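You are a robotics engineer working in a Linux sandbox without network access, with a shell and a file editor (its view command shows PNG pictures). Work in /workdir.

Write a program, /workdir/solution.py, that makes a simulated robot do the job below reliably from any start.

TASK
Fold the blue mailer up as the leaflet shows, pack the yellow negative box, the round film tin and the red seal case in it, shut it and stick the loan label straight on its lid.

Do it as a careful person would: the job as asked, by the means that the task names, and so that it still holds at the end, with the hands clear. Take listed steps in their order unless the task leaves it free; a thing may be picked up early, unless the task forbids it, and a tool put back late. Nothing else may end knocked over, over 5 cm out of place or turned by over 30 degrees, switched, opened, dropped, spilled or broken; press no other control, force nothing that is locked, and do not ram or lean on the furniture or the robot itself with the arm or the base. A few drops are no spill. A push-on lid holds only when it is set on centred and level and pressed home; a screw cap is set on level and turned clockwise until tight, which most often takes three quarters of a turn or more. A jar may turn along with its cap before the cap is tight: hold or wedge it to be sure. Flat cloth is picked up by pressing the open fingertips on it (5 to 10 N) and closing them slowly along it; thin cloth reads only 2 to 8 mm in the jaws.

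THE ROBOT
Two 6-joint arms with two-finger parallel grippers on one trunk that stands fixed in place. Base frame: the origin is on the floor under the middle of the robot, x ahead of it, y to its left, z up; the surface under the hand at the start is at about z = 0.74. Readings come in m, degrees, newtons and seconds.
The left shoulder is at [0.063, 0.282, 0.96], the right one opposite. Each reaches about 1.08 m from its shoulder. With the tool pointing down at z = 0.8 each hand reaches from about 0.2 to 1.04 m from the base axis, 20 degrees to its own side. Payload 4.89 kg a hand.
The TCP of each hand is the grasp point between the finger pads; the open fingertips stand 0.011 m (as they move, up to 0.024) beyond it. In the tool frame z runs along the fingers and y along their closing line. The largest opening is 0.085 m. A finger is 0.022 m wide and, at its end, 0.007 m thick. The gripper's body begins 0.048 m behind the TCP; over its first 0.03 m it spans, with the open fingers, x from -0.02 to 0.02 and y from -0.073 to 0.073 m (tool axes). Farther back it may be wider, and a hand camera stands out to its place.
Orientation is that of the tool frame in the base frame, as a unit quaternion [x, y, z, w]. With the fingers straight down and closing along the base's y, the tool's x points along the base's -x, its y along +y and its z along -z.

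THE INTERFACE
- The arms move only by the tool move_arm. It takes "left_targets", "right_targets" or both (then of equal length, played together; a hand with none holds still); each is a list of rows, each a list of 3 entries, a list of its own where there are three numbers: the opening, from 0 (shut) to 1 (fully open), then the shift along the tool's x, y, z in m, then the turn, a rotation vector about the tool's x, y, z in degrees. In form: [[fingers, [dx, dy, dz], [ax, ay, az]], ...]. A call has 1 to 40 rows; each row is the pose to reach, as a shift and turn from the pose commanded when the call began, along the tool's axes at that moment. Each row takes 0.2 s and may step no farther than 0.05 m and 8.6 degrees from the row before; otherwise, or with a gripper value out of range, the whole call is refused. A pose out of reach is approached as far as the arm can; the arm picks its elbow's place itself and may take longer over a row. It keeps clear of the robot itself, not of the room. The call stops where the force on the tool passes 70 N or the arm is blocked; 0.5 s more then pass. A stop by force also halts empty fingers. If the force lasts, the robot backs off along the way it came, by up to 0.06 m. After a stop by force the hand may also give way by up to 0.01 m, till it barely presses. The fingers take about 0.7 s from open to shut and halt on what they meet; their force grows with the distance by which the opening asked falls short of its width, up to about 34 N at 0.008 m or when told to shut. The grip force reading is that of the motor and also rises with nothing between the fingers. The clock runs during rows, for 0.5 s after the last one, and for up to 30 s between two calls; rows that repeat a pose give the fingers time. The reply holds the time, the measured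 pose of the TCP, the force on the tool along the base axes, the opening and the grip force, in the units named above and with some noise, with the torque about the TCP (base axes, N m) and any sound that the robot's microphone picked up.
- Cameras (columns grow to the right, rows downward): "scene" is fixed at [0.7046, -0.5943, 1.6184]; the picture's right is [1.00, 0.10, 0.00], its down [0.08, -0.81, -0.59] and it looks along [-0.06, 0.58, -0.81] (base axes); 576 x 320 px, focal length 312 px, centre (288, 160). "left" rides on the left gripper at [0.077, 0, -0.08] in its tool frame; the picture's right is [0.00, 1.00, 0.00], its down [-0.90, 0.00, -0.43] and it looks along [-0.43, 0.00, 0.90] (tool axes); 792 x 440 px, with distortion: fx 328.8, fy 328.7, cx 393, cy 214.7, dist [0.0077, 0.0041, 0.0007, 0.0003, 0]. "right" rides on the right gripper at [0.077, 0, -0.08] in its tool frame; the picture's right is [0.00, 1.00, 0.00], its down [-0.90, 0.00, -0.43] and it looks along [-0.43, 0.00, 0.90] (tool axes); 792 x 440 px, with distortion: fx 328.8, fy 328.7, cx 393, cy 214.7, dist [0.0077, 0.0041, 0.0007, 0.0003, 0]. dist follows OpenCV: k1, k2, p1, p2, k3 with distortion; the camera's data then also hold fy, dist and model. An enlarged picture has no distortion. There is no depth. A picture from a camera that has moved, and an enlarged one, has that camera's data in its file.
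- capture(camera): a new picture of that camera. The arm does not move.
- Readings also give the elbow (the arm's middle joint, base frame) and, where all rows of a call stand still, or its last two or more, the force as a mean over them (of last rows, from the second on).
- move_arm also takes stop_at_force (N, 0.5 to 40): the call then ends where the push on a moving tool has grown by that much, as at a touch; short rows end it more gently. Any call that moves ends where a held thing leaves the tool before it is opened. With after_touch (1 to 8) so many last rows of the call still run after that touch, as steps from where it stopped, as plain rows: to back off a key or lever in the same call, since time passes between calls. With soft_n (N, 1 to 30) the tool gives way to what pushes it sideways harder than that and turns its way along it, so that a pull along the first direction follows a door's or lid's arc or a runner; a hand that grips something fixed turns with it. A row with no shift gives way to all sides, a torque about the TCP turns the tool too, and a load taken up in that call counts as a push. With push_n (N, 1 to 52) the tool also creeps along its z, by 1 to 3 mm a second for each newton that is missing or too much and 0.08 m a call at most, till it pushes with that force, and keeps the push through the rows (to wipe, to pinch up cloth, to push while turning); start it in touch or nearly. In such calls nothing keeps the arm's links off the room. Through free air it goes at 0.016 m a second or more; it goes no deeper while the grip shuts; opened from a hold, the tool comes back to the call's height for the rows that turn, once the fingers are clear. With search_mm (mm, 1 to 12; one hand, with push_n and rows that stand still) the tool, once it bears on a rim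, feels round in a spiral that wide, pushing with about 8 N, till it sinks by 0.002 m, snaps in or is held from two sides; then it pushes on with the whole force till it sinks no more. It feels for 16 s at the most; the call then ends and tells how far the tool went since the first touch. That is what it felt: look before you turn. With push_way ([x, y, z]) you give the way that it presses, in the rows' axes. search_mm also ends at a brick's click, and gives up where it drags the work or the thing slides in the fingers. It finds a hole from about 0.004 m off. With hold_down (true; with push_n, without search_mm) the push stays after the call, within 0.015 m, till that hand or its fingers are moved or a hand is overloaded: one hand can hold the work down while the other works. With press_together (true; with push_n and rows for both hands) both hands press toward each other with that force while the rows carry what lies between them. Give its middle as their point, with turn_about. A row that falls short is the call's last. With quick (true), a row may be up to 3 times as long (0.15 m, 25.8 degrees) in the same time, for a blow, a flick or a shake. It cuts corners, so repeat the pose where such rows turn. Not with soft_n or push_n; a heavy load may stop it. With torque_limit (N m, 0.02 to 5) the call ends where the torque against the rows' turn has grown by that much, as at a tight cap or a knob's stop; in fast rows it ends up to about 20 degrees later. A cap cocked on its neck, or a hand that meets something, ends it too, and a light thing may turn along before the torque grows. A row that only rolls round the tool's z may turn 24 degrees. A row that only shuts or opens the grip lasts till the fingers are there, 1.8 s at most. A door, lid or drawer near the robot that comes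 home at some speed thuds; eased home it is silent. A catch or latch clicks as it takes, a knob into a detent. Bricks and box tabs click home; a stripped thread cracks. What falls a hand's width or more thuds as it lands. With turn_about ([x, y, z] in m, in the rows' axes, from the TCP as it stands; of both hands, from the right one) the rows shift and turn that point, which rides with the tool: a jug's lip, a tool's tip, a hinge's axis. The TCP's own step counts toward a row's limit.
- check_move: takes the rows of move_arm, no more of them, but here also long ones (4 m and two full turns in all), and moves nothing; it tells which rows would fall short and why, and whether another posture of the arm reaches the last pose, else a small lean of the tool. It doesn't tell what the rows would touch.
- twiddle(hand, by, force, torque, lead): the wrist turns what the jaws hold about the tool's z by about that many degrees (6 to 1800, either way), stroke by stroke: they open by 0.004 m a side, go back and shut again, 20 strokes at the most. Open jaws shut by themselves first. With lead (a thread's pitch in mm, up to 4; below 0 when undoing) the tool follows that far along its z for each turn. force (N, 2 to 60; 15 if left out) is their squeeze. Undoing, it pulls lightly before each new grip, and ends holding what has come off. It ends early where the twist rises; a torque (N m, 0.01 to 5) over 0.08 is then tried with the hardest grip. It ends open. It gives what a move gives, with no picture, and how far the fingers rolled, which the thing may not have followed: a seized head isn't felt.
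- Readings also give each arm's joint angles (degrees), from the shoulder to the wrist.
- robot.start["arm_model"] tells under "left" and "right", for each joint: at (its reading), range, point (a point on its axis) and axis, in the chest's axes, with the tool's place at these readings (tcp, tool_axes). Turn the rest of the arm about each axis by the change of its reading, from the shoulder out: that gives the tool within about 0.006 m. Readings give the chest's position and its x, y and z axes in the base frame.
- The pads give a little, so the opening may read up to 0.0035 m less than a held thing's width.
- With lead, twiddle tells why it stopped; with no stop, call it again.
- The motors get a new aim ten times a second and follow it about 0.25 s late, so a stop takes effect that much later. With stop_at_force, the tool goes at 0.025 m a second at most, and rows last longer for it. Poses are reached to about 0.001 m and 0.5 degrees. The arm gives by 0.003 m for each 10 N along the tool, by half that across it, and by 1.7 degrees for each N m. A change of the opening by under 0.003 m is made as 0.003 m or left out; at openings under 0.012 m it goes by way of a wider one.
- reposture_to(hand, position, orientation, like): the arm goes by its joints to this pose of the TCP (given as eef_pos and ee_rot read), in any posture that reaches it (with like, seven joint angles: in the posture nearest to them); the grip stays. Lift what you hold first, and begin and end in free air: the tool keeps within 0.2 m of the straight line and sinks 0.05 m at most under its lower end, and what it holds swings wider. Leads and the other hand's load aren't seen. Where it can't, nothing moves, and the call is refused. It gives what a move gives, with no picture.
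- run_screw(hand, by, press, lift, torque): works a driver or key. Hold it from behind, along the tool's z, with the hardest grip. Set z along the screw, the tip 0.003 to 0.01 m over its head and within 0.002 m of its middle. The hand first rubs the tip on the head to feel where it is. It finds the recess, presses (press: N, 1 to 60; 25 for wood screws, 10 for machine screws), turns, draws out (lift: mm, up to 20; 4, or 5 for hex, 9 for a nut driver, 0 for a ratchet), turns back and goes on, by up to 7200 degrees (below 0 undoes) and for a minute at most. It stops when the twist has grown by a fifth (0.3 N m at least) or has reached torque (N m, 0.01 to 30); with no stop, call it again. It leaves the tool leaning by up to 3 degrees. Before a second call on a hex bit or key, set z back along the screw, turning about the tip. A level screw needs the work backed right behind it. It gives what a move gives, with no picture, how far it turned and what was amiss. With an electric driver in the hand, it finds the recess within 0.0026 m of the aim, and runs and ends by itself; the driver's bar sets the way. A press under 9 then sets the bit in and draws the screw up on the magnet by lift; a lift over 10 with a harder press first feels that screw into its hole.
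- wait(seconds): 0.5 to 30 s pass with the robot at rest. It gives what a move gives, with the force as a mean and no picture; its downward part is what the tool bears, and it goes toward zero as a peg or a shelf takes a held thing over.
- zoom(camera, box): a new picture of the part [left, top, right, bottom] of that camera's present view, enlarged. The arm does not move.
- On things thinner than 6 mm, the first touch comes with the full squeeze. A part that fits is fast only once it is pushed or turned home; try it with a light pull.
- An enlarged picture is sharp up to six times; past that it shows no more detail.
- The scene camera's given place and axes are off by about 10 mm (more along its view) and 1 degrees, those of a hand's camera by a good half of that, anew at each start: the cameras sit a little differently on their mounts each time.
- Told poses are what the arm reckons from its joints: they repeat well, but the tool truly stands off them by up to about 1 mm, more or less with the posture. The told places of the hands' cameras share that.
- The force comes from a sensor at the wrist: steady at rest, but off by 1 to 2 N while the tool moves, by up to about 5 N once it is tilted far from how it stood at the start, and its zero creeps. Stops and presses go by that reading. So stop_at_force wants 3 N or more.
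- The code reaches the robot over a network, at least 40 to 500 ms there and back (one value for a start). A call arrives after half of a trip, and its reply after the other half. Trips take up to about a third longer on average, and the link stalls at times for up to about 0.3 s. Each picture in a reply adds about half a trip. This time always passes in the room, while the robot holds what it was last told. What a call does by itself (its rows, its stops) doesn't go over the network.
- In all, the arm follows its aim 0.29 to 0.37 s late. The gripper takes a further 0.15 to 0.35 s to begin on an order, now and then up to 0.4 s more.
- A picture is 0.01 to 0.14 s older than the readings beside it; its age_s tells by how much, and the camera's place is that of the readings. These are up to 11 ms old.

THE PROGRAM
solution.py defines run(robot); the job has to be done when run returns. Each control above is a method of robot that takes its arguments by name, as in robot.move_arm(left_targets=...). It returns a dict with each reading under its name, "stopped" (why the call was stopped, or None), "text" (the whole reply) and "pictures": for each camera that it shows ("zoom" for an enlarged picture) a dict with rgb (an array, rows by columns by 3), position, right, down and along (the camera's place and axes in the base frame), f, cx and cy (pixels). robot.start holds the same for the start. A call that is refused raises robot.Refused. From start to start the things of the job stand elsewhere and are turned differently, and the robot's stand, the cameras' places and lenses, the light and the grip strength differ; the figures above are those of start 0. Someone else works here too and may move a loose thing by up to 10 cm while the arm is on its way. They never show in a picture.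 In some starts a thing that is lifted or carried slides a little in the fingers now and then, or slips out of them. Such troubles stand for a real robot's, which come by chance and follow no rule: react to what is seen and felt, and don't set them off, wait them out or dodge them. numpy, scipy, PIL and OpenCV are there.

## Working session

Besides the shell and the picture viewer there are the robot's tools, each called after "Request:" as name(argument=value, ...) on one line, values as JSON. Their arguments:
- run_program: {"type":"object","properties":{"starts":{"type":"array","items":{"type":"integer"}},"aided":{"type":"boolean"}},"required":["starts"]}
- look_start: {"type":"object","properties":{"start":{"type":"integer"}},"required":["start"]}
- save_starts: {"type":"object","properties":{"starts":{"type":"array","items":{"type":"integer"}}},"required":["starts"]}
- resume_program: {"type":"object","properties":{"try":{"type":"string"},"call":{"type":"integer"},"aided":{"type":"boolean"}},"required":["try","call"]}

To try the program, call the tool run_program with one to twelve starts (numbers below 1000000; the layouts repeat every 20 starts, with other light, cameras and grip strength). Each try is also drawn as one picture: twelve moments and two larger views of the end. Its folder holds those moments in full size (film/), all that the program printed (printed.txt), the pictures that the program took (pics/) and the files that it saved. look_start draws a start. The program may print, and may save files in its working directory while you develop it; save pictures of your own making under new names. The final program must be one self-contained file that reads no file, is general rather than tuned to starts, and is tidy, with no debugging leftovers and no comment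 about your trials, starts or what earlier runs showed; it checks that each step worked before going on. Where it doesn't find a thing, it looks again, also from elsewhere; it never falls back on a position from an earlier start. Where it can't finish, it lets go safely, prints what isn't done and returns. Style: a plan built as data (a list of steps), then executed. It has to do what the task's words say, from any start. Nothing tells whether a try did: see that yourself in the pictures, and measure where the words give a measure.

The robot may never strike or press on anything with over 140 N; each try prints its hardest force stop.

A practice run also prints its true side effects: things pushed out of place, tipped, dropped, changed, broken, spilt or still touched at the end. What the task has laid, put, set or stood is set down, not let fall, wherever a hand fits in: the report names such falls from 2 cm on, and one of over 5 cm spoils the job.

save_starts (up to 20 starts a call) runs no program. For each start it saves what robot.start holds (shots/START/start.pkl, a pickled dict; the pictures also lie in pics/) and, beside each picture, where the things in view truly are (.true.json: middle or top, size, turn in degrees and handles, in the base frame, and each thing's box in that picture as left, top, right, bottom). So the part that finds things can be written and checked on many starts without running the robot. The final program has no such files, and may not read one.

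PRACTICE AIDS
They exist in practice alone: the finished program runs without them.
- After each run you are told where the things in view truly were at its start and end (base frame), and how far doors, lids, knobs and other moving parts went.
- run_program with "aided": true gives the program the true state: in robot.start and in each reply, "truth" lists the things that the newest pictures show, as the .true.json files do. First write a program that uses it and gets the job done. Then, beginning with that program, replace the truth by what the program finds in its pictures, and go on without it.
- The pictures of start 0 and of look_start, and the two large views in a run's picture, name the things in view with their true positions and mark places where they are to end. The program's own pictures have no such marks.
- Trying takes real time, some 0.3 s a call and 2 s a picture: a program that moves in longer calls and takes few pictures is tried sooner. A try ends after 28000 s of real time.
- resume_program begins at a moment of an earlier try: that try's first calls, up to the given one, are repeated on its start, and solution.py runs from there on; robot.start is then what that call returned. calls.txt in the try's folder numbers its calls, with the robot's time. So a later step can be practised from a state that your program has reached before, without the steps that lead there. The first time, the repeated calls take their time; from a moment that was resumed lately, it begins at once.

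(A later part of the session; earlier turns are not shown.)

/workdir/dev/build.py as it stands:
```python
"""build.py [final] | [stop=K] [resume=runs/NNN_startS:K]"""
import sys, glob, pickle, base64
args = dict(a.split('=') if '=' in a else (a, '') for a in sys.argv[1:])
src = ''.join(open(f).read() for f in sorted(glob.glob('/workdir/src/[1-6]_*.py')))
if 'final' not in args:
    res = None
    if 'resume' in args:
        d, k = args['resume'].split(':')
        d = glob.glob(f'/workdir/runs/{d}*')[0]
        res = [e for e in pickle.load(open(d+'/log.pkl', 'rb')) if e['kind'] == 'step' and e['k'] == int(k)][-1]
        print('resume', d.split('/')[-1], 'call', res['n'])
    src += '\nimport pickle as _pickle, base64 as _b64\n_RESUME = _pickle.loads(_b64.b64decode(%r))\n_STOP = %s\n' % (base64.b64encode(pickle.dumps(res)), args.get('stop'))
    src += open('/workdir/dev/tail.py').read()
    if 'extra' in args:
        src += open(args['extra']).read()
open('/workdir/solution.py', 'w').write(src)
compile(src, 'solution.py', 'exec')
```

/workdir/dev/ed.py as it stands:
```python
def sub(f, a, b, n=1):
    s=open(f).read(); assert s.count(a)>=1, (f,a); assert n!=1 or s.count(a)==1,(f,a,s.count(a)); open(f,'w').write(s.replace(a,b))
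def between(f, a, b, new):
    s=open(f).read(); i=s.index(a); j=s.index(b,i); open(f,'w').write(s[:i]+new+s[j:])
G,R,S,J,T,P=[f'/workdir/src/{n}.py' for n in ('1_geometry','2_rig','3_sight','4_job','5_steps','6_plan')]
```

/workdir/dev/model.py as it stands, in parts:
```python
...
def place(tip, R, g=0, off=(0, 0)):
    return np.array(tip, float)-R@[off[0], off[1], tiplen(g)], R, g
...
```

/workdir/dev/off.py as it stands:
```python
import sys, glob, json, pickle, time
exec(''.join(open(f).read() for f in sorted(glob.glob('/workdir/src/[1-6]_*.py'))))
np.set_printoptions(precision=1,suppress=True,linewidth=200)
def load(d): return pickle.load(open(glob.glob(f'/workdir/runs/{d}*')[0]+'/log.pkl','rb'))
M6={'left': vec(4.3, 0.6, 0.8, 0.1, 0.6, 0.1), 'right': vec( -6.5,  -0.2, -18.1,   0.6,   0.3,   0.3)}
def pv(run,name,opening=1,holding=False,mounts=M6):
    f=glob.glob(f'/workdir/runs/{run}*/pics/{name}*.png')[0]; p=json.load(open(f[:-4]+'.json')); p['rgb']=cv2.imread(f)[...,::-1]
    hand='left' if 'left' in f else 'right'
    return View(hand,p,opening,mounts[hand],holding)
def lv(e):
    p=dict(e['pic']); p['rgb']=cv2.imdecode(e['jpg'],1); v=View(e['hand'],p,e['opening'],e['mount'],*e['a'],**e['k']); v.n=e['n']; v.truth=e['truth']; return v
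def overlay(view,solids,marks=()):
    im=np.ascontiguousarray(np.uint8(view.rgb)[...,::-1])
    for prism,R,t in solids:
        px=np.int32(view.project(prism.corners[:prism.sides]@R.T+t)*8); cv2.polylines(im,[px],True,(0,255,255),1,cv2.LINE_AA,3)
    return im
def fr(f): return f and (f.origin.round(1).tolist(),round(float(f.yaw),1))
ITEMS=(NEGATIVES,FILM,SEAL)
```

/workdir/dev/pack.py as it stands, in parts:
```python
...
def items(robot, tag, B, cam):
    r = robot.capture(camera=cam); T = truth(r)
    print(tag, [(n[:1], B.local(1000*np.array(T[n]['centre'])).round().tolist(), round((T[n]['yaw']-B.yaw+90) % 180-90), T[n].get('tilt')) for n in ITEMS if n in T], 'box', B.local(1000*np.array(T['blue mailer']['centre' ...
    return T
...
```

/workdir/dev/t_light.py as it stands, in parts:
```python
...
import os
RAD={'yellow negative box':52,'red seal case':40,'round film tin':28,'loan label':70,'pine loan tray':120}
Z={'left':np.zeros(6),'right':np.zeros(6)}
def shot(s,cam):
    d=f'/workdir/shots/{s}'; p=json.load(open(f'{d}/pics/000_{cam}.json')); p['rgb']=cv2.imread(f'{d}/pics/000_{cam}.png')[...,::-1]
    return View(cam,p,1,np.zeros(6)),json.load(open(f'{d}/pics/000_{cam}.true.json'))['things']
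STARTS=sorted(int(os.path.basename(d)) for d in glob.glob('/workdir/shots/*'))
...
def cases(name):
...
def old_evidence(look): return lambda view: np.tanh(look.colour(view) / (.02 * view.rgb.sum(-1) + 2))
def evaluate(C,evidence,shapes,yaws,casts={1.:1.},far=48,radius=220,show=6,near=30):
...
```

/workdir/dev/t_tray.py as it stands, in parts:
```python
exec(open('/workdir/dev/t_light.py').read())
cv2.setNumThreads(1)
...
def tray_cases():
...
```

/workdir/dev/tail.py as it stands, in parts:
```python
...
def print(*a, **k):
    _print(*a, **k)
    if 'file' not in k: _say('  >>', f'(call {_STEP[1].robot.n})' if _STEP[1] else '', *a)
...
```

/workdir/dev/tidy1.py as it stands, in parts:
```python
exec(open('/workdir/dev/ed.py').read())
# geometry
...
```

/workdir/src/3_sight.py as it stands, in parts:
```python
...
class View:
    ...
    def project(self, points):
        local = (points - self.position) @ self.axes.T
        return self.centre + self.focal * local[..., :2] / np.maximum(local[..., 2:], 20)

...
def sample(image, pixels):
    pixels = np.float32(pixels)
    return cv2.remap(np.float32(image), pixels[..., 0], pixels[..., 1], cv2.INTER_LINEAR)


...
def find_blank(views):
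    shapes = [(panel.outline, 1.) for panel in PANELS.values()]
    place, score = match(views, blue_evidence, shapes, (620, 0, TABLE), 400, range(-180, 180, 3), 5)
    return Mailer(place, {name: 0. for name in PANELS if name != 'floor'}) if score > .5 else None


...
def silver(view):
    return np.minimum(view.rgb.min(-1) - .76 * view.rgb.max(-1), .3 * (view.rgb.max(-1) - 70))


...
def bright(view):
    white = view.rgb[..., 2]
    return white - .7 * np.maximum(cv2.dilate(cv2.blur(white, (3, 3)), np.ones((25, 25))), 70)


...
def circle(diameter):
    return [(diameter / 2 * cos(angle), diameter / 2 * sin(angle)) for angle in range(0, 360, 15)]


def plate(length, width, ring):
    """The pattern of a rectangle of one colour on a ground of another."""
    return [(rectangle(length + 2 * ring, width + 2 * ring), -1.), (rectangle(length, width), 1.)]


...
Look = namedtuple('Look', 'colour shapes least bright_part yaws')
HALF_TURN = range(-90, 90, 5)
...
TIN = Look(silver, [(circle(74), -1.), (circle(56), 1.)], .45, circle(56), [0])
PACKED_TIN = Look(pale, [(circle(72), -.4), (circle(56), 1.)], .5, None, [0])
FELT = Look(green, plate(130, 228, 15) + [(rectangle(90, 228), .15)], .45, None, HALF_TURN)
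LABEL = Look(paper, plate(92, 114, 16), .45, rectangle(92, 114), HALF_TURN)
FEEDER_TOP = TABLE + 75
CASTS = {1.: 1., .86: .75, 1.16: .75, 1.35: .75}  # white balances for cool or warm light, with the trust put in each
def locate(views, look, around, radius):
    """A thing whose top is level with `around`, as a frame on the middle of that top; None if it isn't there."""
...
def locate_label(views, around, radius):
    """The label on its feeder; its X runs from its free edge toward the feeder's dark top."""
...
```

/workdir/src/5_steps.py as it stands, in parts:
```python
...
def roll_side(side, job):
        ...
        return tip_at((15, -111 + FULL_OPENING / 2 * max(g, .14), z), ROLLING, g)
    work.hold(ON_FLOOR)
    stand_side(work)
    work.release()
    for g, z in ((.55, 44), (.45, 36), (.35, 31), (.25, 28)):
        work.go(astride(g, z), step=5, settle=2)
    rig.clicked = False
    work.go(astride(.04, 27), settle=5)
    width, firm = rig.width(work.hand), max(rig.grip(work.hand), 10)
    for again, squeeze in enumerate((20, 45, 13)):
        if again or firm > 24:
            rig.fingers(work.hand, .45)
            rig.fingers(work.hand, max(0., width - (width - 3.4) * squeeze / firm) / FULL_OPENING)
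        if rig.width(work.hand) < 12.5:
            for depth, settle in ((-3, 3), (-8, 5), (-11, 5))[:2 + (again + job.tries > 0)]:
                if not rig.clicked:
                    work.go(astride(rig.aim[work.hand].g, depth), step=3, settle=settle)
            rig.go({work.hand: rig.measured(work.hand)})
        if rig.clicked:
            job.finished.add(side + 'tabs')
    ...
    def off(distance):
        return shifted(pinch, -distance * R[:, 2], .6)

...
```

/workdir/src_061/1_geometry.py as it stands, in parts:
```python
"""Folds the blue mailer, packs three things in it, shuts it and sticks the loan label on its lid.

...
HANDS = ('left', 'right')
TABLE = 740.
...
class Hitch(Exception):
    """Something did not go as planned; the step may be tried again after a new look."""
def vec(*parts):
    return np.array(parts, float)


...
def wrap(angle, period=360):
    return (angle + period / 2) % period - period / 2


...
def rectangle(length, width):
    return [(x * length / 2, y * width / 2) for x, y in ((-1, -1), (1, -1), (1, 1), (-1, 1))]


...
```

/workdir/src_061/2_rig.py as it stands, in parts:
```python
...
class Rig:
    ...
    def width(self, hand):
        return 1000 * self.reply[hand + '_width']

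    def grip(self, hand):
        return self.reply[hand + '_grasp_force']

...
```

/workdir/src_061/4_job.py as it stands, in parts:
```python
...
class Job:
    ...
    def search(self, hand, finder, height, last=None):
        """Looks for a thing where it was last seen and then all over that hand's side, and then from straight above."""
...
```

```bash
cd /workdir; python3 - <<'EOF'
exec(open('/workdir/dev/ed.py').read())
sub(S,"FELT = Look(green, plate(130, 228, 15) + [(rectangle(90, 228), .15)], .45, None, HALF_TURN)\n",
"ON_FELT = [(circle(56), -1.)] + [(np.add(rectangle(70, 46), (0, y)), -1.) for y in (-81, 81)]  # the three things\n"
"FELT = Look(green, plate(130, 228, 15) + ON_FELT, .45, None, HALF_TURN)\n")
EOF
cat > /tmp/i.py <<'EOF'
exec(open('/workdir/dev/off.py').read())
import os
W=[]
for f in sorted(glob.glob('/workdir/runs/04[3-9]*/log.pkl')+glob.glob('/workdir/runs/0[57]*/log.pkl')):
    for e in pickle.load(open(f,'rb')):
        if e['kind']=='play' and e['step'] in (6,7):
            for h,p in e['paths'].items():
                if len(p)==1 and abs(p[0][2]-.04)<1e-6 and e['k'].get('settle',e['a'][1] if len(e['a'])>1 else 0)==5 and p[0][0][2]>TABLE+20:
                    import re
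                    w=float(re.search(h+r'_width: ([\d.]+)',e['text']).group(1))*1000
                    W.append((round(w,1),f.split('/')[-2],e['n'][1]))
W.sort(); print(len(W),W[:12],W[-5:])
EOF
python3 /tmp/i.py
cat > /tmp/j.py <<'EOF'
exec(open('/workdir/dev/t_tray.py').read())
C=tray_cases()[int(sys.argv[1])::4]
evaluate(C,old_evidence(FELT),FELT.shapes,range(-90,90,6),CASTS,far=30,radius=260,near=16)
evaluate(C,old_evidence(FELT),FELT.shapes,range(-90,90,6),CASTS,far=200,radius=330,near=16)
EOF
(OMP_NUM_THREADS=1 python3 /tmp/j.py 0 > /tmp/y.txt 2>&1 & OMP_NUM_THREADS=1 python3 /tmp/j.py 1 > /tmp/r.txt 2>&1; wait); cat /tmp/y.txt /tmp/r.txt; cat src/2_rig.py
```

```text
82 [(2.8, '072_start1070', 151), (2.8, '072_start1070', 250), (2.8, '072_start1070', 291), (3.9, '072_start1070', 209), (9.1, '057_start353', 178), (9.1, '057_start353', 205), (9.1, '058_start347', 151), (9.1, '058_start347', 189), (9.1, '059_start15002', 173), (9.1, '059_start15002', 202), (9.1, '072_start1015', 162), (9.1, '072_start1015', 191)] [(14.4, '059_start7421', 162), (14.7, '072_start1036', 162), (14.7, '072_start1036', 203), (14.8, '059_start271838', 208), (14.8, '072_start1099', 162)]
  true min/p2/p10/med [0.59, 0.6, 0.64, 0.73]  false med/p90/p98/max [0.45, 0.48, 0.51, 0.52] beaten 0 of 33
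  worst [('1071l', 0.59, 0.39), ('1124l', 0.6, 0.43), ('1171l', 0.61, 0.38), ('1195l', 0.64, 0.42), ('1151l', 0.64, 0.38), ('315l', 0.67, 0.43)]
  true min/p2/p10/med [0.59, 0.6, 0.64, 0.73]  false med/p90/p98/max [0.22, 0.31, 0.33, 0.35] beaten 0 of 33
  worst [('1071l', 0.59, 0.32), ('1124l', 0.6, 0.31), ('1171l', 0.61, 0.23), ('1195l', 0.64, 0.21), ('1151l', 0.64, 0.27), ('315l', 0.67, 0.21)]
  true min/p2/p10/med [0.56, 0.62, 0.68, 0.75]  false med/p90/p98/max [0.46, 0.49, 0.51, 0.51] beaten 0 of 33
  worst [('1055l', 0.56, 0.46), ('1015l', 0.65, 0.51), ('1137l', 0.66, 0.46), ('1112l', 0.68, 0.46), ('1094l', 0.69, 0.45), ('1063l', 0.71, 0.46)]
  true min/p2/p10/med [0.56, 0.62, 0.68, 0.75]  false med/p90/p98/max [0.18, 0.29, 0.31, 0.31] beaten 0 of 33
  worst [('1055l', 0.56, 0.21), ('1015l', 0.65, 0.21), ('1137l', 0.66, 0.28), ('1112l', 0.68, 0.27), ('1094l', 0.69, 0.28), ('1063l', 0.71, 0.25)]
# -------------------------------------------------------------------------------------------------------------- arms

class Rig:
    """Both arms. It keeps each hand's aim, so that paths can be given as poses in the robot's frame."""

    GIVE = 2.3  # N for each mm that an arm gives

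    def __init__(self, robot):
        self.robot, self.reply, self.clicked = robot, robot.start, False
        self.aim = {hand: self.measured(hand, min(1., self.width(hand) / FULL_OPENING)) for hand in HANDS}

    def measured(self, hand, g=None):
        R = Rotation.from_quat(self.reply[hand + '_ee_rot']).as_matrix()
        return Pose(1000 * vec(*self.reply[hand + '_eef_pos']), R, self.aim[hand].g if g is None else g)

    def width(self, hand):
        return 1000 * self.reply[hand + '_width']

    def grip(self, hand):
        return self.reply[hand + '_grasp_force']

    def force(self, hand):
        return vec(*self.reply[hand + '_wrist_force'])

    def rows(self, paths, step):
        """Cuts paths that are played together into rows no longer than `step`; a shorter path waits at its end."""
        rows = {hand: [self.aim[hand]] for hand in paths}
        for k in range(max(map(len, paths.values()))):
            legs = {hand: (rows[hand][-1], path[min(k, len(path) - 1)]) for hand, path in paths.items()}
            spins = {hand: Rotation.from_matrix(a.R.T @ b.R).as_rotvec() for hand, (a, b) in legs.items()}
            length = max(np.linalg.norm(b.p - a.p) for a, b in legs.values())
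            angle = np.degrees(max(map(np.linalg.norm, spins.values())))
            count = math.ceil(max(length / step, angle / 7.5, .1) - 1e-6)
            for hand, (a, b) in legs.items():
                rows[hand] += [Pose(a.p + (b.p - a.p) * t, a.R @ Rotation.from_rotvec(spins[hand] * t).as_matrix(), b.g)
                               for t in np.arange(1, count + 1) / count]
        return {hand: poses[1:] for hand, poses in rows.items()}

    def targets(self, hand, poses):
        origin, axes, _ = self.aim[hand]
        return [[float(g), (axes.T @ (p - origin) / 1000).tolist(),
                 Rotation.from_matrix(axes.T @ R).as_rotvec(True).tolist()] for p, R, g in poses]

    def reaches(self, hand, poses):
        return 'fall short' not in self.robot.check_move(**{hand + '_targets': self.targets(hand, poses)})['text']

    def play(self, paths, step=40, settle=0, carrying=False, **options):
        """Moves along the paths; gives None, or why the move was cut short."""
        rows = self.rows({hand: path if isinstance(path, list) else [path] for hand, path in paths.items()}, step)
        rows = {hand: poses + poses[-1:] * settle for hand, poses in rows.items()}
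        while any(rows.values()):
            count = 1
            while count < min(40, *map(len, rows.values())) and all(
                    np.trace(self.aim[hand].R.T @ poses[count].R) > -.85 for hand, poses in rows.items()):
                count += 1
            self.reply = self.robot.move_arm(
                **{hand + '_targets': self.targets(hand, poses[:count]) for hand, poses in rows.items()}, **options)
            text = self.reply['text']
            self.clicked |= 'click' in text
            why = self.reply['stopped'] or next((line for line in text.splitlines() if 'out of reach' in line), None)
            for hand, poses in rows.items():
                last = poses[count - 1]
                self.aim[hand] = self.measured(hand, last.g) if why or 'push_n' in options else last
            if why and (carrying or 'left the tool' not in why):
                return why
            if why:
                row = int(re.search(r'row (\d+)', why).group(1))
                rows = self.rows({hand: poses[row - 1:] for hand, poses in rows.items()}, step)
            else:
                rows = {hand: poses[count:] for hand, poses in rows.items()}
        return None

    def go(self, paths, limit=None, **how):
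        """Moves along the paths, and never pushes harder than `limit`."""
        why = self.play(paths, **how, **({'stop_at_force': limit} if limit else {}))
        if why:
            raise Hitch(why)

    def glide(self, paths, **how):
        """A move that ends in free air, where the hands stand at their aims."""
        self.go(paths, settle=1, **how)
        for hand in paths:
            self.aim[hand] = self.measured(hand)

    def unwind(self, hand, pose):
        """Goes to a pose by the joints, in a posture like that of the start."""
        self.reply = self.robot.reposture_to(
            hand=hand, position=(pose.p / 1000).tolist(), orientation=Rotation.from_matrix(pose.R).as_quat().tolist(),
            like=self.robot.start[hand + '_joint angles'])
        self.aim[hand] = self.measured(hand)

    def feel(self, hand, way, step=2, force=4, **how):
        """Moves by `way` at most, till the hand touches something; gives its pose there."""
        why = self.play({hand: shifted(self.aim[hand], way)}, step, stop_at_force=force, **how)
        if not why or 'as much as was asked' not in why:
            raise Hitch(why or 'felt nothing where something should be')
        return self.aim[hand]

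    def bear(self, hand, force):
        """Presses down with that force, and keeps it up until the hand is moved."""
        pose = self.aim[hand]
        self.go({hand: pose}, settle=7, push_n=force, push_way=(pose.R.T @ -UP).tolist(), hold_down=True)
        self.aim[hand] = shifted(self.aim[hand], -UP * force / self.GIVE)

    def rise(self, hand, height, step=12, **how):
        self.glide({hand: shifted(self.aim[hand], height * UP)}, step=step, **how)

    def fingers(self, hand, g, **how):
        self.go({hand: self.aim[hand]._replace(g=g)}, settle=3, **how)


class Work:
    """Work at the mailer. Poses are written for the right hand, with the left one helping; side 'L' mirrors them."""

    def __init__(self, job, side='R'):
        self.job, self.rig, self.side = job, job.rig, side
        self.hand, self.helper = HANDS if side == 'L' else HANDS[::-1]
        self.frame, self.way_out = job.mailer.frame(mirror=side == 'L'), None

    def bend(self, name):
        bends = self.job.mailer.bends
        return bends[name] if name in bends else bends[self.side + name]

    def paths(self, path, helper):
        return {hand: self.frame(way) for hand, way in ((self.hand, path), (self.helper, helper)) if way is not None}

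    def go(self, path=None, helper=None, **how):
        self.rig.go(self.paths(path, helper), **how)

    def glide(self, path=None, helper=None, **how):
        self.rig.glide(self.paths(path, helper), **how)

    def feel(self, way, **how):
        return self.frame.local(self.rig.feel(self.hand, self.frame.R @ way, **how))

    def hold(self, pose, force=30, approach=(-25, 25, 90)):
        """The helper comes down on the mailer at `pose` and holds it there."""
        self.way_out = [shifted(pose, 12 * UP), shifted(pose, vec(*approach))]
        self.glide(helper=self.way_out[1])
        self.job.confirm(self.helper)
        self.glide(helper=[shifted(pose, vec(*approach) * 20 / approach[2]), shifted(pose, 6 * UP)], step=20)
        self.rig.feel(self.helper, -18 * UP)
        self.rig.bear(self.helper, force)

    def dwell(self, seconds):
        """A crease that is held bent for a while springs back less."""
        if seconds:
            self.job.robot.wait(seconds=seconds)

    def release(self):
        self.glide(helper=self.way_out, step=15)
```

```bash
cd /workdir; python3 - <<'EOF'
exec(open('/workdir/dev/ed.py').read())
sub(T,"""    width, firm = rig.width(work.hand), max(rig.grip(work.hand), 10)
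""","""    width, firm = rig.width(work.hand), max(rig.grip(work.hand), 10)
    if width < 7:
        raise Hitch('the wall is not between the fingers')
""")
EOF
for s in 1009 1066; do grep -n -A9 '^\[10\]' runs/072_start$s/log.txt | cut -c1-220; done; python3 dev/final_check.py 072; grep -h "fit 0\.[0-7]" runs/072*/log.txt | cut -c1-120 | sort -k5 | head -30; for d in runs/072*; do tail -1 $d/log.txt; done
```

```text
26:[10] call 227 t=555 pack the round film tin
27-  >> (call 235) Hitch in "pack the round film tin": something is in the way beside the round film tin
28-  track [238, 239] fit 0.93 0.3s x=578 y=2 yaw=1
29-  track [252] fit 0.93 0.2s x=577 y=3 yaw=1
30-  track [259, 260] fit 0.95 0.3s x=578 y=2 yaw=1
31-[11] call 260 t=610 slide the round film tin to its end
32-  track [267, 268] fit 0.96 0.3s x=578 y=3 yaw=1
33-[12] call 268 t=628 pack the red seal case
34-  track [281] fit 0.87 0.2s x=577 y=3 yaw=1
35-  track [288, 289] fit 0.97 0.3s x=578 y=3 yaw=1
28:[10] call 241 t=605 pack the round film tin
29-    call 252 stopped in row 6 (left hand): the held thing left the tool; the commanded pose is now the measured one [] {'left': [0, -1, -1]} [51.6]
30-  >> (call 252) Hitch in "pack the round film tin": stopped in row 6 (left hand): the held thing left the tool; the commanded pose is now the measured one
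31-  track [255, 256] fit 0.98 0.3s x=590 y=-60 yaw=-1
32-  track [269] fit 0.93 0.2s x=590 y=-59 yaw=-1
33-  track [276, 277] fit 0.97 0.3s x=590 y=-60 yaw=-1
34-[11] call 277 t=668 slide the round film tin to its end
35-  track [284, 285] fit 0.98 0.3s x=591 y=-60 yaw=-1
36-[12] call 285 t=686 pack the red seal case
37-  track [298] fit 0.87 0.2s x=590 y=-59 yaw=-1
  track [213] fit 0.77 0.5s x=543 y=-13 yaw=1
  track [367] fit 0.79 0.5s x=590 y=-71 yaw=0
  track [379] fit 0.77 0.5s x=591 y=-62 yaw=-0
  track [365] fit 0.77 0.5s x=643 y=139 yaw=0
  track [349] fit 0.71 0.6s x=617 y=50 yaw=1 back=99
  track [226] fit 0.76 0.6s x=642 y=144 yaw=0
  track [270] fit 0.78 0.6s x=668 y=-89 yaw=1
end call 394 t=940 cpu=36
end call 384 t=990 cpu=35
end call 386 t=1063 cpu=37
end call 392 t=961 cpu=37
end call 394 t=1126 cpu=37
end call 396 t=1129 cpu=36
end call 377 t=936 cpu=35
end call 408 t=1001 cpu=38
end call 312 t=823 cpu=20
end call 383 t=1046 cpu=37
end call 394 t=962 cpu=37
end call 380 t=931 cpu=36
```

View /tmp/ends_072.png

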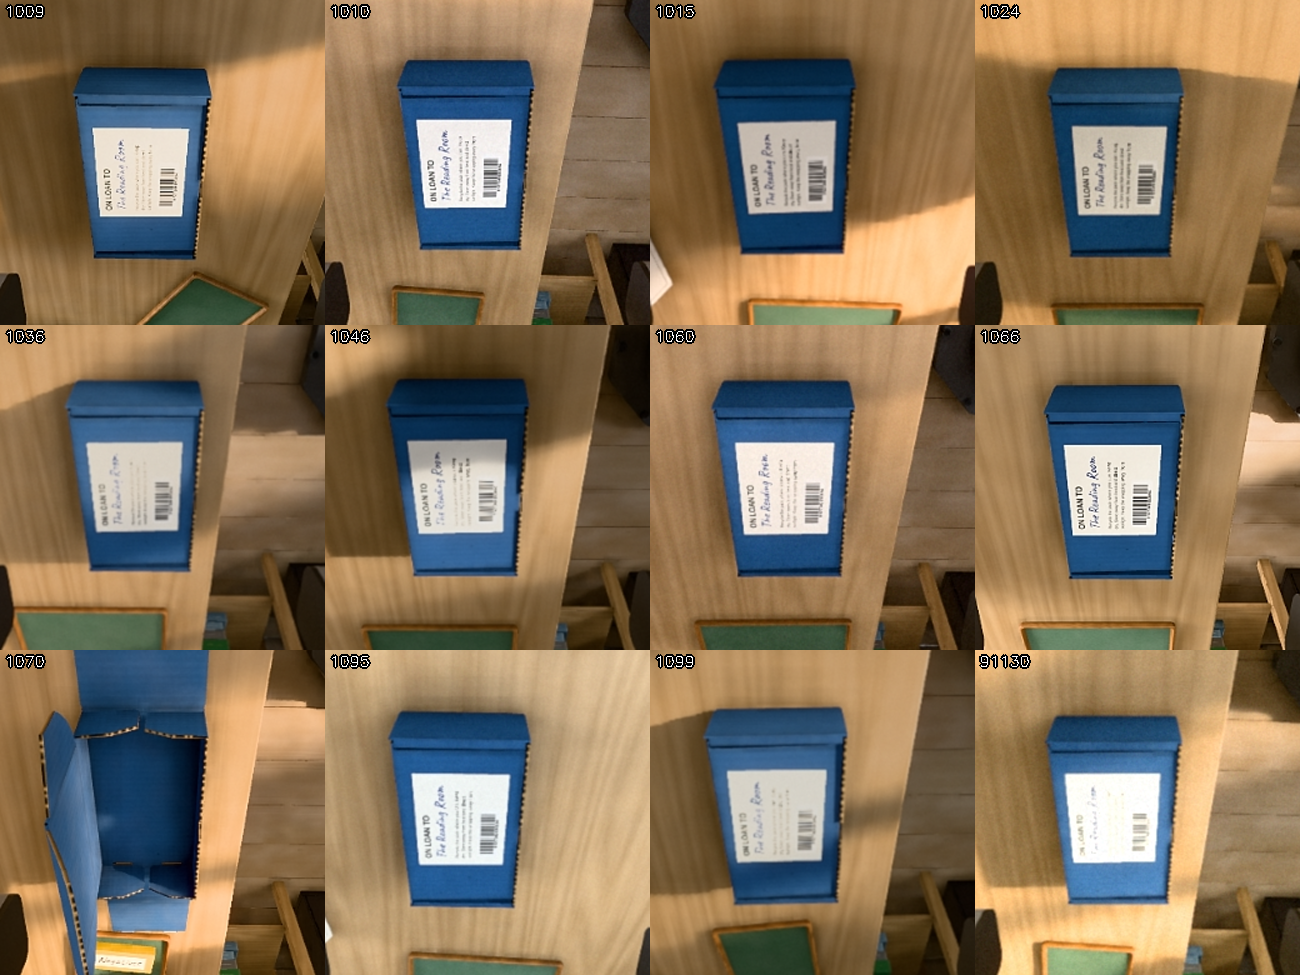

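```bash
cd /workdir; cat > /tmp/k.py <<'EOF'
exec(open('/workdir/dev/off.py').read())
L=load('072_start1009'); ims=[]
for e in L:
    if e['kind']=='view' and e['hand']=='left' and 227<e['n']<248 and e['n'] not in (238,239):
        v=lv(e); top=vec(505,350,762); f=locate([v],TIN,top,130); print(e['n'],e['k'],fr(f))
        x,y=np.meshgrid(np.linspace(-110,110,260),np.linspace(110,-110,260)); px=v.project(top+np.dstack([x,y,0*x]))
        im=np.uint8(sample(v.rgb,px))[...,::-1].copy()
        c=(f.origin-top)[:2]*(1,-1)*260/220+130; cv2.circle(im,tuple(int(a) for a in c),33,(255,0,255),1)
        ev=sample(np.tanh(silver(v)/(.02*v.rgb.sum(-1)+2)),px); b=sample(np.tanh(bright(v)/10),px)
        ims.append(np.vstack([im,np.uint8(127+127*ev)[...,None].repeat(3,2),np.uint8(127+127*b)[...,None].repeat(3,2)]))
cv2.imwrite('/tmp/k.png',np.hstack(ims))
EOF
python3 /tmp/k.py
```

```text
229 {} ([505.3, 350.2, 762.0], 0.1)
231 {} ([505.3, 349.8, 762.0], 0.4)
233 {'holding': True} ([505.7, 349.1, 762.0], 0.7)
241 {} ([540.5, 383.2, 762.0], 0.5)
243 {} ([540.3, 382.9, 762.0], 0.3)
245 {'holding': True} ([541.1, 381.7, 762.0], 0.4)
```

View /tmp/k.png

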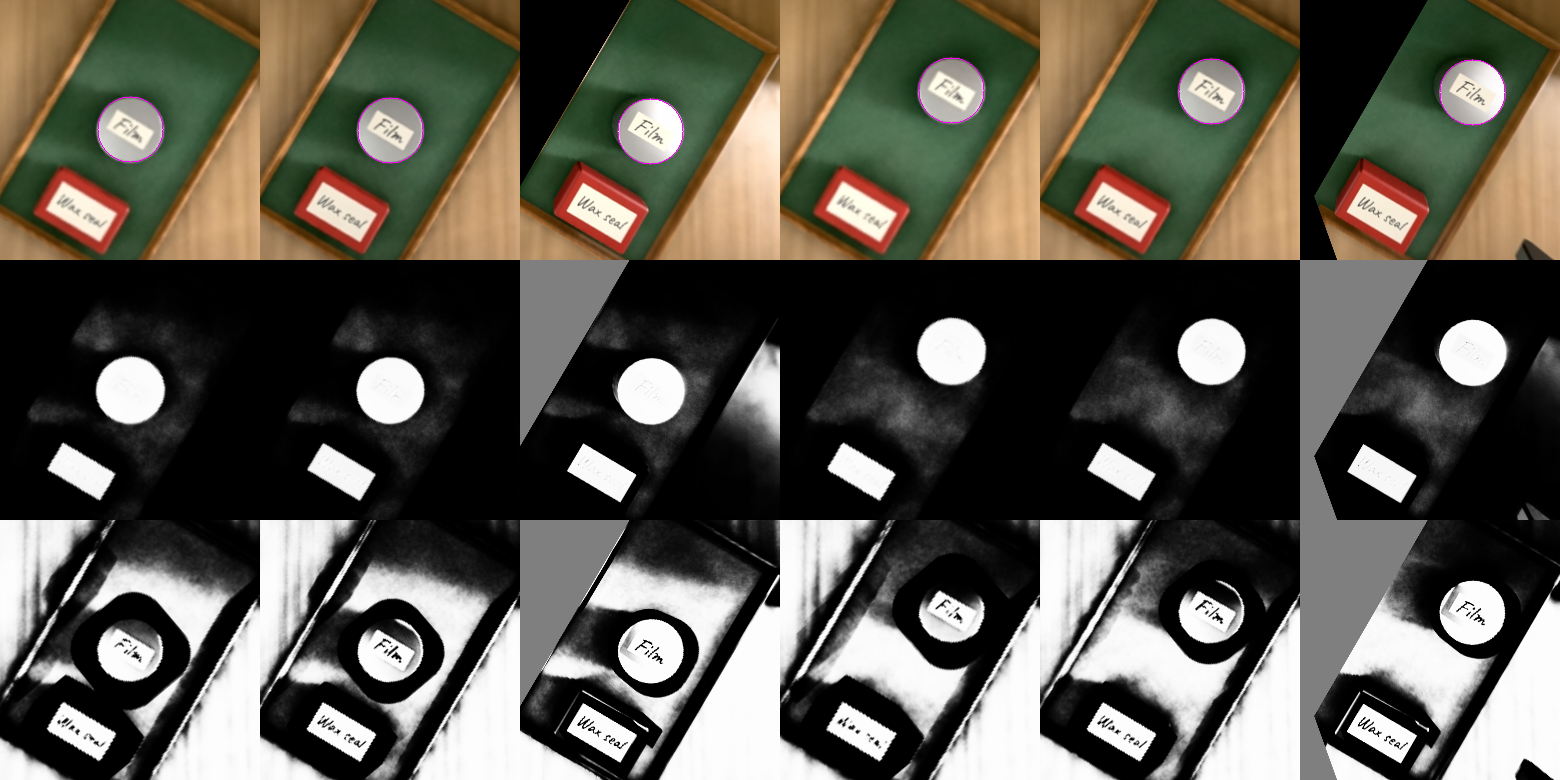

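```bash
cd /workdir; cat > /tmp/l.py <<'EOF'
exec(open('/workdir/dev/t_light.py').read())
cv2.setNumThreads(1)
def report(name,out,tags):
    out=np.array(out); print(name,len(out),'err',np.percentile(out[:,0],[50,90,98,100]).round(1).tolist(),'yaw',np.percentile(out[:,1],[50,98,100]).round(1).tolist(),[(tags[k],out[k].round(1).tolist()) for k in np.argsort(-out.sum(1))[:5]],flush=True)
if sys.argv[1]=='a':
    for name,fn,off,per in (('loan label',lambda v,p:locate_label([v],p,150),90,360),('round film tin',lambda v,p:locate([v],TIN,p,200),None,0)):
        out=[];tags=[]
        for tag,v,top,t in cases(name):
            if tag.startswith('91130:'): continue
            f=fn(v,top); tags.append(tag)
            out.append((999,0) if not f else (np.linalg.norm(f.origin-top),0 if off is None else abs(wrap(f.yaw-t['yaw']-off,per))))
        report(name,out,tags)
else:
    out=[];tags=[]
    for s in STARTS[::2]:
        vs=[shot(s,c) for c in HANDS]; T={t['name']:t for v,tr in vs for t in tr}
        if 'blue mailer' not in T: continue
        m=find_blank([v for v,_ in vs]); t=T['blue mailer']; tags.append(s)
        out.append((999,0) if not m else (np.linalg.norm(m.place[:2]-1000*vec(*t['centre'][:2])),abs(wrap(m['yaw']-t['yaw']-90))))
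    report('mailer',out,tags)
EOF
(OMP_NUM_THREADS=1 python3 /tmp/l.py a > /tmp/y.txt 2>&1 & OMP_NUM_THREADS=1 python3 /tmp/l.py b > /tmp/r.txt 2>&1; wait); cat /tmp/y.txt /tmp/r.txt
```

```text
loan label 70 err [6.1, 13.0, 16.1, 30.0] yaw [0.4, 0.9, 1.1] [('6r', [30.0, 0.3]), ('309r', [16.8, 0.6]), ('1143r', [15.0, 0.2]), ('303r', [14.6, 0.6]), ('1083r', [13.6, 0.8])]
round film tin 213 err [5.0, 9.5, 11.9, 16.9] yaw [0.0, 0.0, 0.0] [('1177l', [16.9, 0.0]), ('1038l', [13.8, 0.0]), ('1001l', [13.1, 0.0]), ('1178l', [12.0, 0.0]), ('1067l', [12.0, 0.0])]
mailer 120 err [6.1, 10.9, 15.4, 16.5] yaw [1.0, 2.0, 3.0] [(1094, [15.2, 3.0]), (312, [15.5, 2.0]), (1042, [16.5, 1.0]), (1154, [16.5, 0.0]), (1178, [14.1, 1.0])]
```

```bash
cd /workdir; cp -r src src_072; python3 dev/build.py; awk 'length>120' src/*.py
```

```text
(no output)
```

Request:
run_program(starts=[1070,1055,1171,1197,1100,1109,1111,1137,1144,1155,1185,1005])

```text
start 1070: the program ran to its end; ended at 998 s after 381 calls; force stops 0; side effects: none; picture: runs/073_start1070/film.png
truly, at the start (base frame, m): blue mailer middle [0.623, 0.006, 0.741], turned -96.0 degrees; yellow negative box middle [0.664, 0.367, 0.753], turned 175.0 degrees; blue mailer inside top [0.627, 0.006, 0.743], turned -96.0 degrees; round film tin middle [0.671, 0.448, 0.753], turned 175.0 degrees; red seal case middle [0.678, 0.529, 0.753], turned 175.0 degrees; loan label middle [0.73, -0.295, 0.815], turned -63.0 degrees; blue mailer right front ear middle [0.519, -0.116, 0.741], turned to -0.0 degrees (shut 90.0, open 0.0); blue mailer right outer wall middle [0.609, -0.133, 0.741], turned to 0.0 degrees (shut 90.0, open 0.0); blue mailer right wall top middle [0.606, -0.168, 0.741], turned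 to 0.0 degrees (shut 90.0, open 0.0); blue mailer front wall middle [0.53, 0.015, 0.741], turned to 0.0 degrees (shut 90.0, open 0.0); blue mailer right inner wall middle [0.602, -0.202, 0.741], turned to 0.0 degrees (shut 90.0, open 0.0); blue mailer right back ear middle [0.701, -0.134, 0.741], turned to 0.0 degrees (shut 90.0, open 0.0); blue mailer back wall middle [0.715, -0.002, 0.741], turned to 0.0 degrees (shut 90.0, open 0.0); blue mailer left front ear middle [0.544, 0.147, 0.741], turned to -0.0 degrees (shut 90.0, open 0.0); pine loan tray middle [0.671, 0.447, 0.745], turned 175.0 degrees; blue mailer left outer wall middle [0.636, 0.146, 0.741], turned to 0.0 degrees (shut 90.0, open 0.0)
truly, at the end (base frame, m): loan label middle [0.619, 0.026, 0.804], turned -91.0 degrees; blue mailer left wall top middle [0.616, 0.15, 0.805], turned to 87.1 degrees (shut 90.0, open 0.0); blue mailer right wall top middle [0.618, -0.06, 0.805], turned to 85.8 degrees (shut 90.0, open 0.0); blue mailer left lid wing middle [0.616, 0.142, 0.779], turned to 90.6 degrees (shut 90.0, open 0.0); blue mailer right lid wing middle [0.618, -0.052, 0.779], turned to 90.8 degrees (shut 90.0, open 0.0); blue mailer left outer wall middle [0.616, 0.153, 0.773], turned to 89.6 degrees (shut 90.0, open 0.0); blue mailer right outer wall middle [0.618, -0.064, 0.773], turned to 89.6 degrees (shut 90.0, open 0.0); blue mailer left inner wall middle [0.616, 0.146, 0.774], turned to 92.3 degrees (shut 90.0, open 0.0); blue mailer right inner wall middle [0.618, -0.057, 0.774], turned to 93.5 degrees (shut 90.0, open 0.0); blue mailer lid middle [0.617, 0.045, 0.802], turned to 91.5 degrees (shut 90.0, open 0.0); blue mailer front wall middle [0.555, 0.044, 0.773], turned to 89.4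 degrees (shut 90.0, open 0.0); blue mailer tuck flap middle [0.558, 0.044, 0.772], turned to 88.1 degrees (shut 90.0, open 0.0); blue mailer back wall middle [0.678, 0.045, 0.773], turned to 90.7 degrees (shut 90.0, open 0.0); label feeder middle [0.763, -0.278, 0.777], turned -63.0 degrees; pine loan tray middle [0.671, 0.448, 0.745], turned 175.0 degrees
truly, parts that move: blue mailer right front ear turns from 90 (shut) to 0 (open) degrees: -0 at the start, -63.7 to 172 on the way, 89.5 at the end; blue mailer right outer wall turns from 90 (shut) to 0 (open) degrees: 0 at the start, 0 to 90.5 on the way, 89.6 at the end; blue mailer right wall top turns from 90 (shut) to 0 (open) degrees: 0 at the start, 0 to 87 on the way, 85.8 at the end; blue mailer front wall turns from 90 (shut) to 0 (open) degrees: 0 at the start, 0 to 157 on the way, 89.4 at the end; blue mailer right inner wall turns from 90 (shut) to 0 (open) degrees: 0 at the start, 0 to 138.9 on the way, 93.5 at the end; blue mailer right back ear turns from 90 (shut) to 0 (open) degrees: 0 at the start, -61.1 to 169.2 on the way, 89.6 at the end; blue mailer back wall turns from 90 (shut) to 0 (open) degrees: 0 at the start, 0 to 155.7 on the way, 90.7 at the end; blue mailer left front ear turns from 90 (shut) to 0 (open) degrees: -0 at the start, -65.4 to 172 on the way, 89.5 at the end
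All done.

start 1055: the program ran to its end; ended at 1062 s after 398 calls; force stops 0; side effects: none; picture: runs/073_start1055/film.png
truly, at the start (base frame, m): blue mailer middle [0.566, -0.048, 0.741], turned -102.0 degrees; yellow negative box middle [0.708, 0.273, 0.753], turned -92.0 degrees; blue mailer inside top [0.57, -0.049, 0.743], turned -102.0 degrees; round film tin middle [0.627, 0.276, 0.753], turned -92.0 degrees; red seal case middle [0.546, 0.279, 0.753], turned -92.0 degrees; loan label middle [0.536, -0.405, 0.815], turned -94.0 degrees; pine loan tray middle [0.628, 0.276, 0.745], turned -92.0 degrees; blue mailer right outer wall middle [0.537, -0.185, 0.741], turned to 0.0 degrees (shut 90.0, open 0.0); blue mailer right wall top middle [0.53, -0.219, 0.741], turned to 0.0 degrees (shut 90.0, open 0.0); blue mailer left inner wall middle [0.61, 0.157, 0.741], turned to 0.0 degrees (shut 90.0, open 0.0); blue mailer right inner wall middle [0.523, -0.253, 0.741], turned to 0.0 degrees (shut 90.0, open 0.0); blue mailer right front ear middle [0.449, -0.159, 0.741], turned to -0.0 degrees (shut 90.0, open 0.0); blue mailer right back ear middle [0.629, -0.197, 0.741], turned to 0.0 degrees (shut 90.0, open 0.0); blue mailer left wall top middle [0.602, 0.123, 0.741], turned to 0.0 degrees (shut 90.0, open 0.0); blue mailer left outer wall middle [0.595, 0.089, 0.741], turned to 0.0 degrees (shut 90.0, open 0.0); blue mailer front wall middle [0.476, -0.029, 0.741], turned to 0.0 degrees (shut 90.0, open 0.0)
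truly, at the end (base frame, m): loan label middle [0.673, -0.114, 0.804], turned -89.0 degrees; blue mailer left wall top middle [0.667, 0.011, 0.805], turned to 85.3 degrees (shut 90.0, open 0.0); blue mailer right wall top middle [0.673, -0.199, 0.805], turned to 81.1 degrees (shut 90.0, open 0.0); blue mailer left lid wing middle [0.668, 0.002, 0.779], turned to 90.7 degrees (shut 90.0, open 0.0); blue mailer right lid wing middle [0.673, -0.191, 0.779], turned to 91.1 degrees (shut 90.0, open 0.0); blue mailer left outer wall middle [0.667, 0.014, 0.773], turned to 89.6 degrees (shut 90.0, open 0.0); blue mailer left inner wall middle [0.667, 0.007, 0.774], turned to 94.0 degrees (shut 90.0, open 0.0); blue mailer right outer wall middle [0.673, -0.203, 0.773], turned to 89.6 degrees (shut 90.0, open 0.0); blue mailer right inner wall middle [0.673, -0.196, 0.775], turned to 98.2 degrees (shut 90.0, open 0.0); blue mailer lid middle [0.671, -0.094, 0.802], turned to 91.5 degrees (shut 90.0, open 0.0); label feeder middle [0.573, -0.408, 0.777], turned -94.0 degrees; blue mailer front wall middle [0.608, -0.096, 0.773], turned to 89.4 degrees (shut 90.0, open 0.0); blue mailer tuck flap middle [0.611, -0.096, 0.772], turned to 88.1 degrees (shut 90.0, open 0.0); blue mailer back wall middle [0.731, -0.093, 0.773], turned to 90.7 degrees (shut 90.0, open 0.0); pine loan tray middle [0.628, 0.276, 0.745], turned -92.0 degrees; mailer leaflet middle [0.984, -0.038, 0.873], turned -83.0 degrees
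truly, parts that move: blue mailer right outer wall turns from 90 (shut) to 0 (open) degrees: 0 at the start, 0 to 90.5 on the way, 89.6 at the end; blue mailer right wall top turns from 90 (shut) to 0 (open) degrees: 0 at the start, -0.6 to 82.4 on the way, 81.1 at the end; blue mailer left inner wall turns from 90 (shut) to 0 (open) degrees: 0 at the start, 0 to 139.2 on the way, 94 at the end; blue mailer right inner wall turns from 90 (shut) to 0 (open) degrees: 0 at the start, 0 to 141.1 on the way, 98.2 at the end; blue mailer right front ear turns from 90 (shut) to 0 (open) degrees: -0 at the start, -63.4 to 172 on the way, 89.6 at the end; blue mailer right back ear turns from 90 (shut) to 0 (open) degrees: 0 at the start, -61.1 to 170.3 on the way, 89.6 at the end; blue mailer left wall top turns from 90 (shut) to 0 (open) degrees: 0 at the start, -0.8 to 86.7 on the way, 85.3 at the end; blue mailer left outer wall turns from 90 (shut) to 0 (open) degrees: 0 at the start, 0 to 90.4 on the way, 89.6 at the end
Hitch in "fold the back wall up": the edge has slipped off the finger
All done.

start 1171: the program ran to its end; ended at 974 s after 401 calls; force stops 0; side effects: none; picture: runs/073_start1171/film.png
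truly, at the start (base frame, m): blue mailer middle [0.552, 0.132, 0.741], turned -122.0 degrees; yellow negative box middle [0.502, 0.542, 0.753], turned 11.0 degrees; blue mailer inside top [0.555, 0.13, 0.743], turned -122.0 degrees; round film tin middle [0.516, 0.462, 0.753], turned 11.0 degrees; red seal case middle [0.531, 0.382, 0.753], turned 11.0 degrees; loan label middle [0.592, -0.265, 0.815], turned -97.0 degrees; pine loan tray middle [0.516, 0.463, 0.745], turned 11.0 degrees; blue mailer right back ear middle [0.559, -0.029, 0.741], turned to 0.0 degrees (shut 90.0, open 0.0); blue mailer right outer wall middle [0.478, 0.013, 0.741], turned to 0.0 degrees (shut 90.0, open 0.0); blue mailer back wall middle [0.631, 0.083, 0.741], turned to 0.0 degrees (shut 90.0, open 0.0); blue mailer right wall top middle [0.459, -0.017, 0.741], turned to 0.0 degrees (shut 90.0, open 0.0); blue mailer right lid wing middle [0.645, -0.068, 0.741], turned to 0.0 degrees (shut 90.0, open 0.0); blue mailer right inner wall middle [0.441, -0.046, 0.741], turned to 0.0 degrees (shut 90.0, open 0.0); blue mailer lid middle [0.708, 0.034, 0.741], turned to 0.0 degrees (shut 90.0, open 0.0); blue mailer right front ear middle [0.404, 0.068, 0.741], turned to -0.0 degrees (shut 90.0, open 0.0); blue mailer front wall middle [0.473, 0.181, 0.741], turned to 0.0 degrees (shut 90.0, open 0.0)
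truly, at the end (base frame, m): loan label middle [0.591, 0.107, 0.804], turned -90.0 degrees; blue mailer right wall top middle [0.591, 0.02, 0.805], turned to 80.3 degrees (shut 90.0, open 0.0); blue mailer left wall top middle [0.592, 0.23, 0.805], turned to 80.1 degrees (shut 90.0, open 0.0); blue mailer right lid wing middle [0.592, 0.028, 0.779], turned to 90.4 degrees (shut 90.0, open 0.0); blue mailer left lid wing middle [0.593, 0.222, 0.779], turned to 90.2 degrees (shut 90.0, open 0.0); blue mailer right outer wall middle [0.591, 0.016, 0.773], turned to 89.6 degrees (shut 90.0, open 0.0); blue mailer right inner wall middle [0.591, 0.024, 0.775], turned to 99.0 degrees (shut 90.0, open 0.0); blue mailer left outer wall middle [0.592, 0.233, 0.773], turned to 89.6 degrees (shut 90.0, open 0.0); blue mailer left inner wall middle [0.592, 0.226, 0.775], turned to 99.2 degrees (shut 90.0, open 0.0); blue mailer lid middle [0.592, 0.125, 0.802], turned to 91.5 degrees (shut 90.0, open 0.0); blue mailer front wall middle [0.53, 0.125, 0.773], turned to 89.4 degrees (shut 90.0, open 0.0); blue mailer tuck flap middle [0.533, 0.125, 0.772], turned to 88.1 degrees (shut 90.0, open 0.0); blue mailer back wall middle [0.653, 0.125, 0.773], turned to 90.7 degrees (shut 90.0, open 0.0); label feeder middle [0.628, -0.269, 0.777], turned -97.0 degrees; pine loan tray middle [0.516, 0.463, 0.745], turned 11.0 degrees
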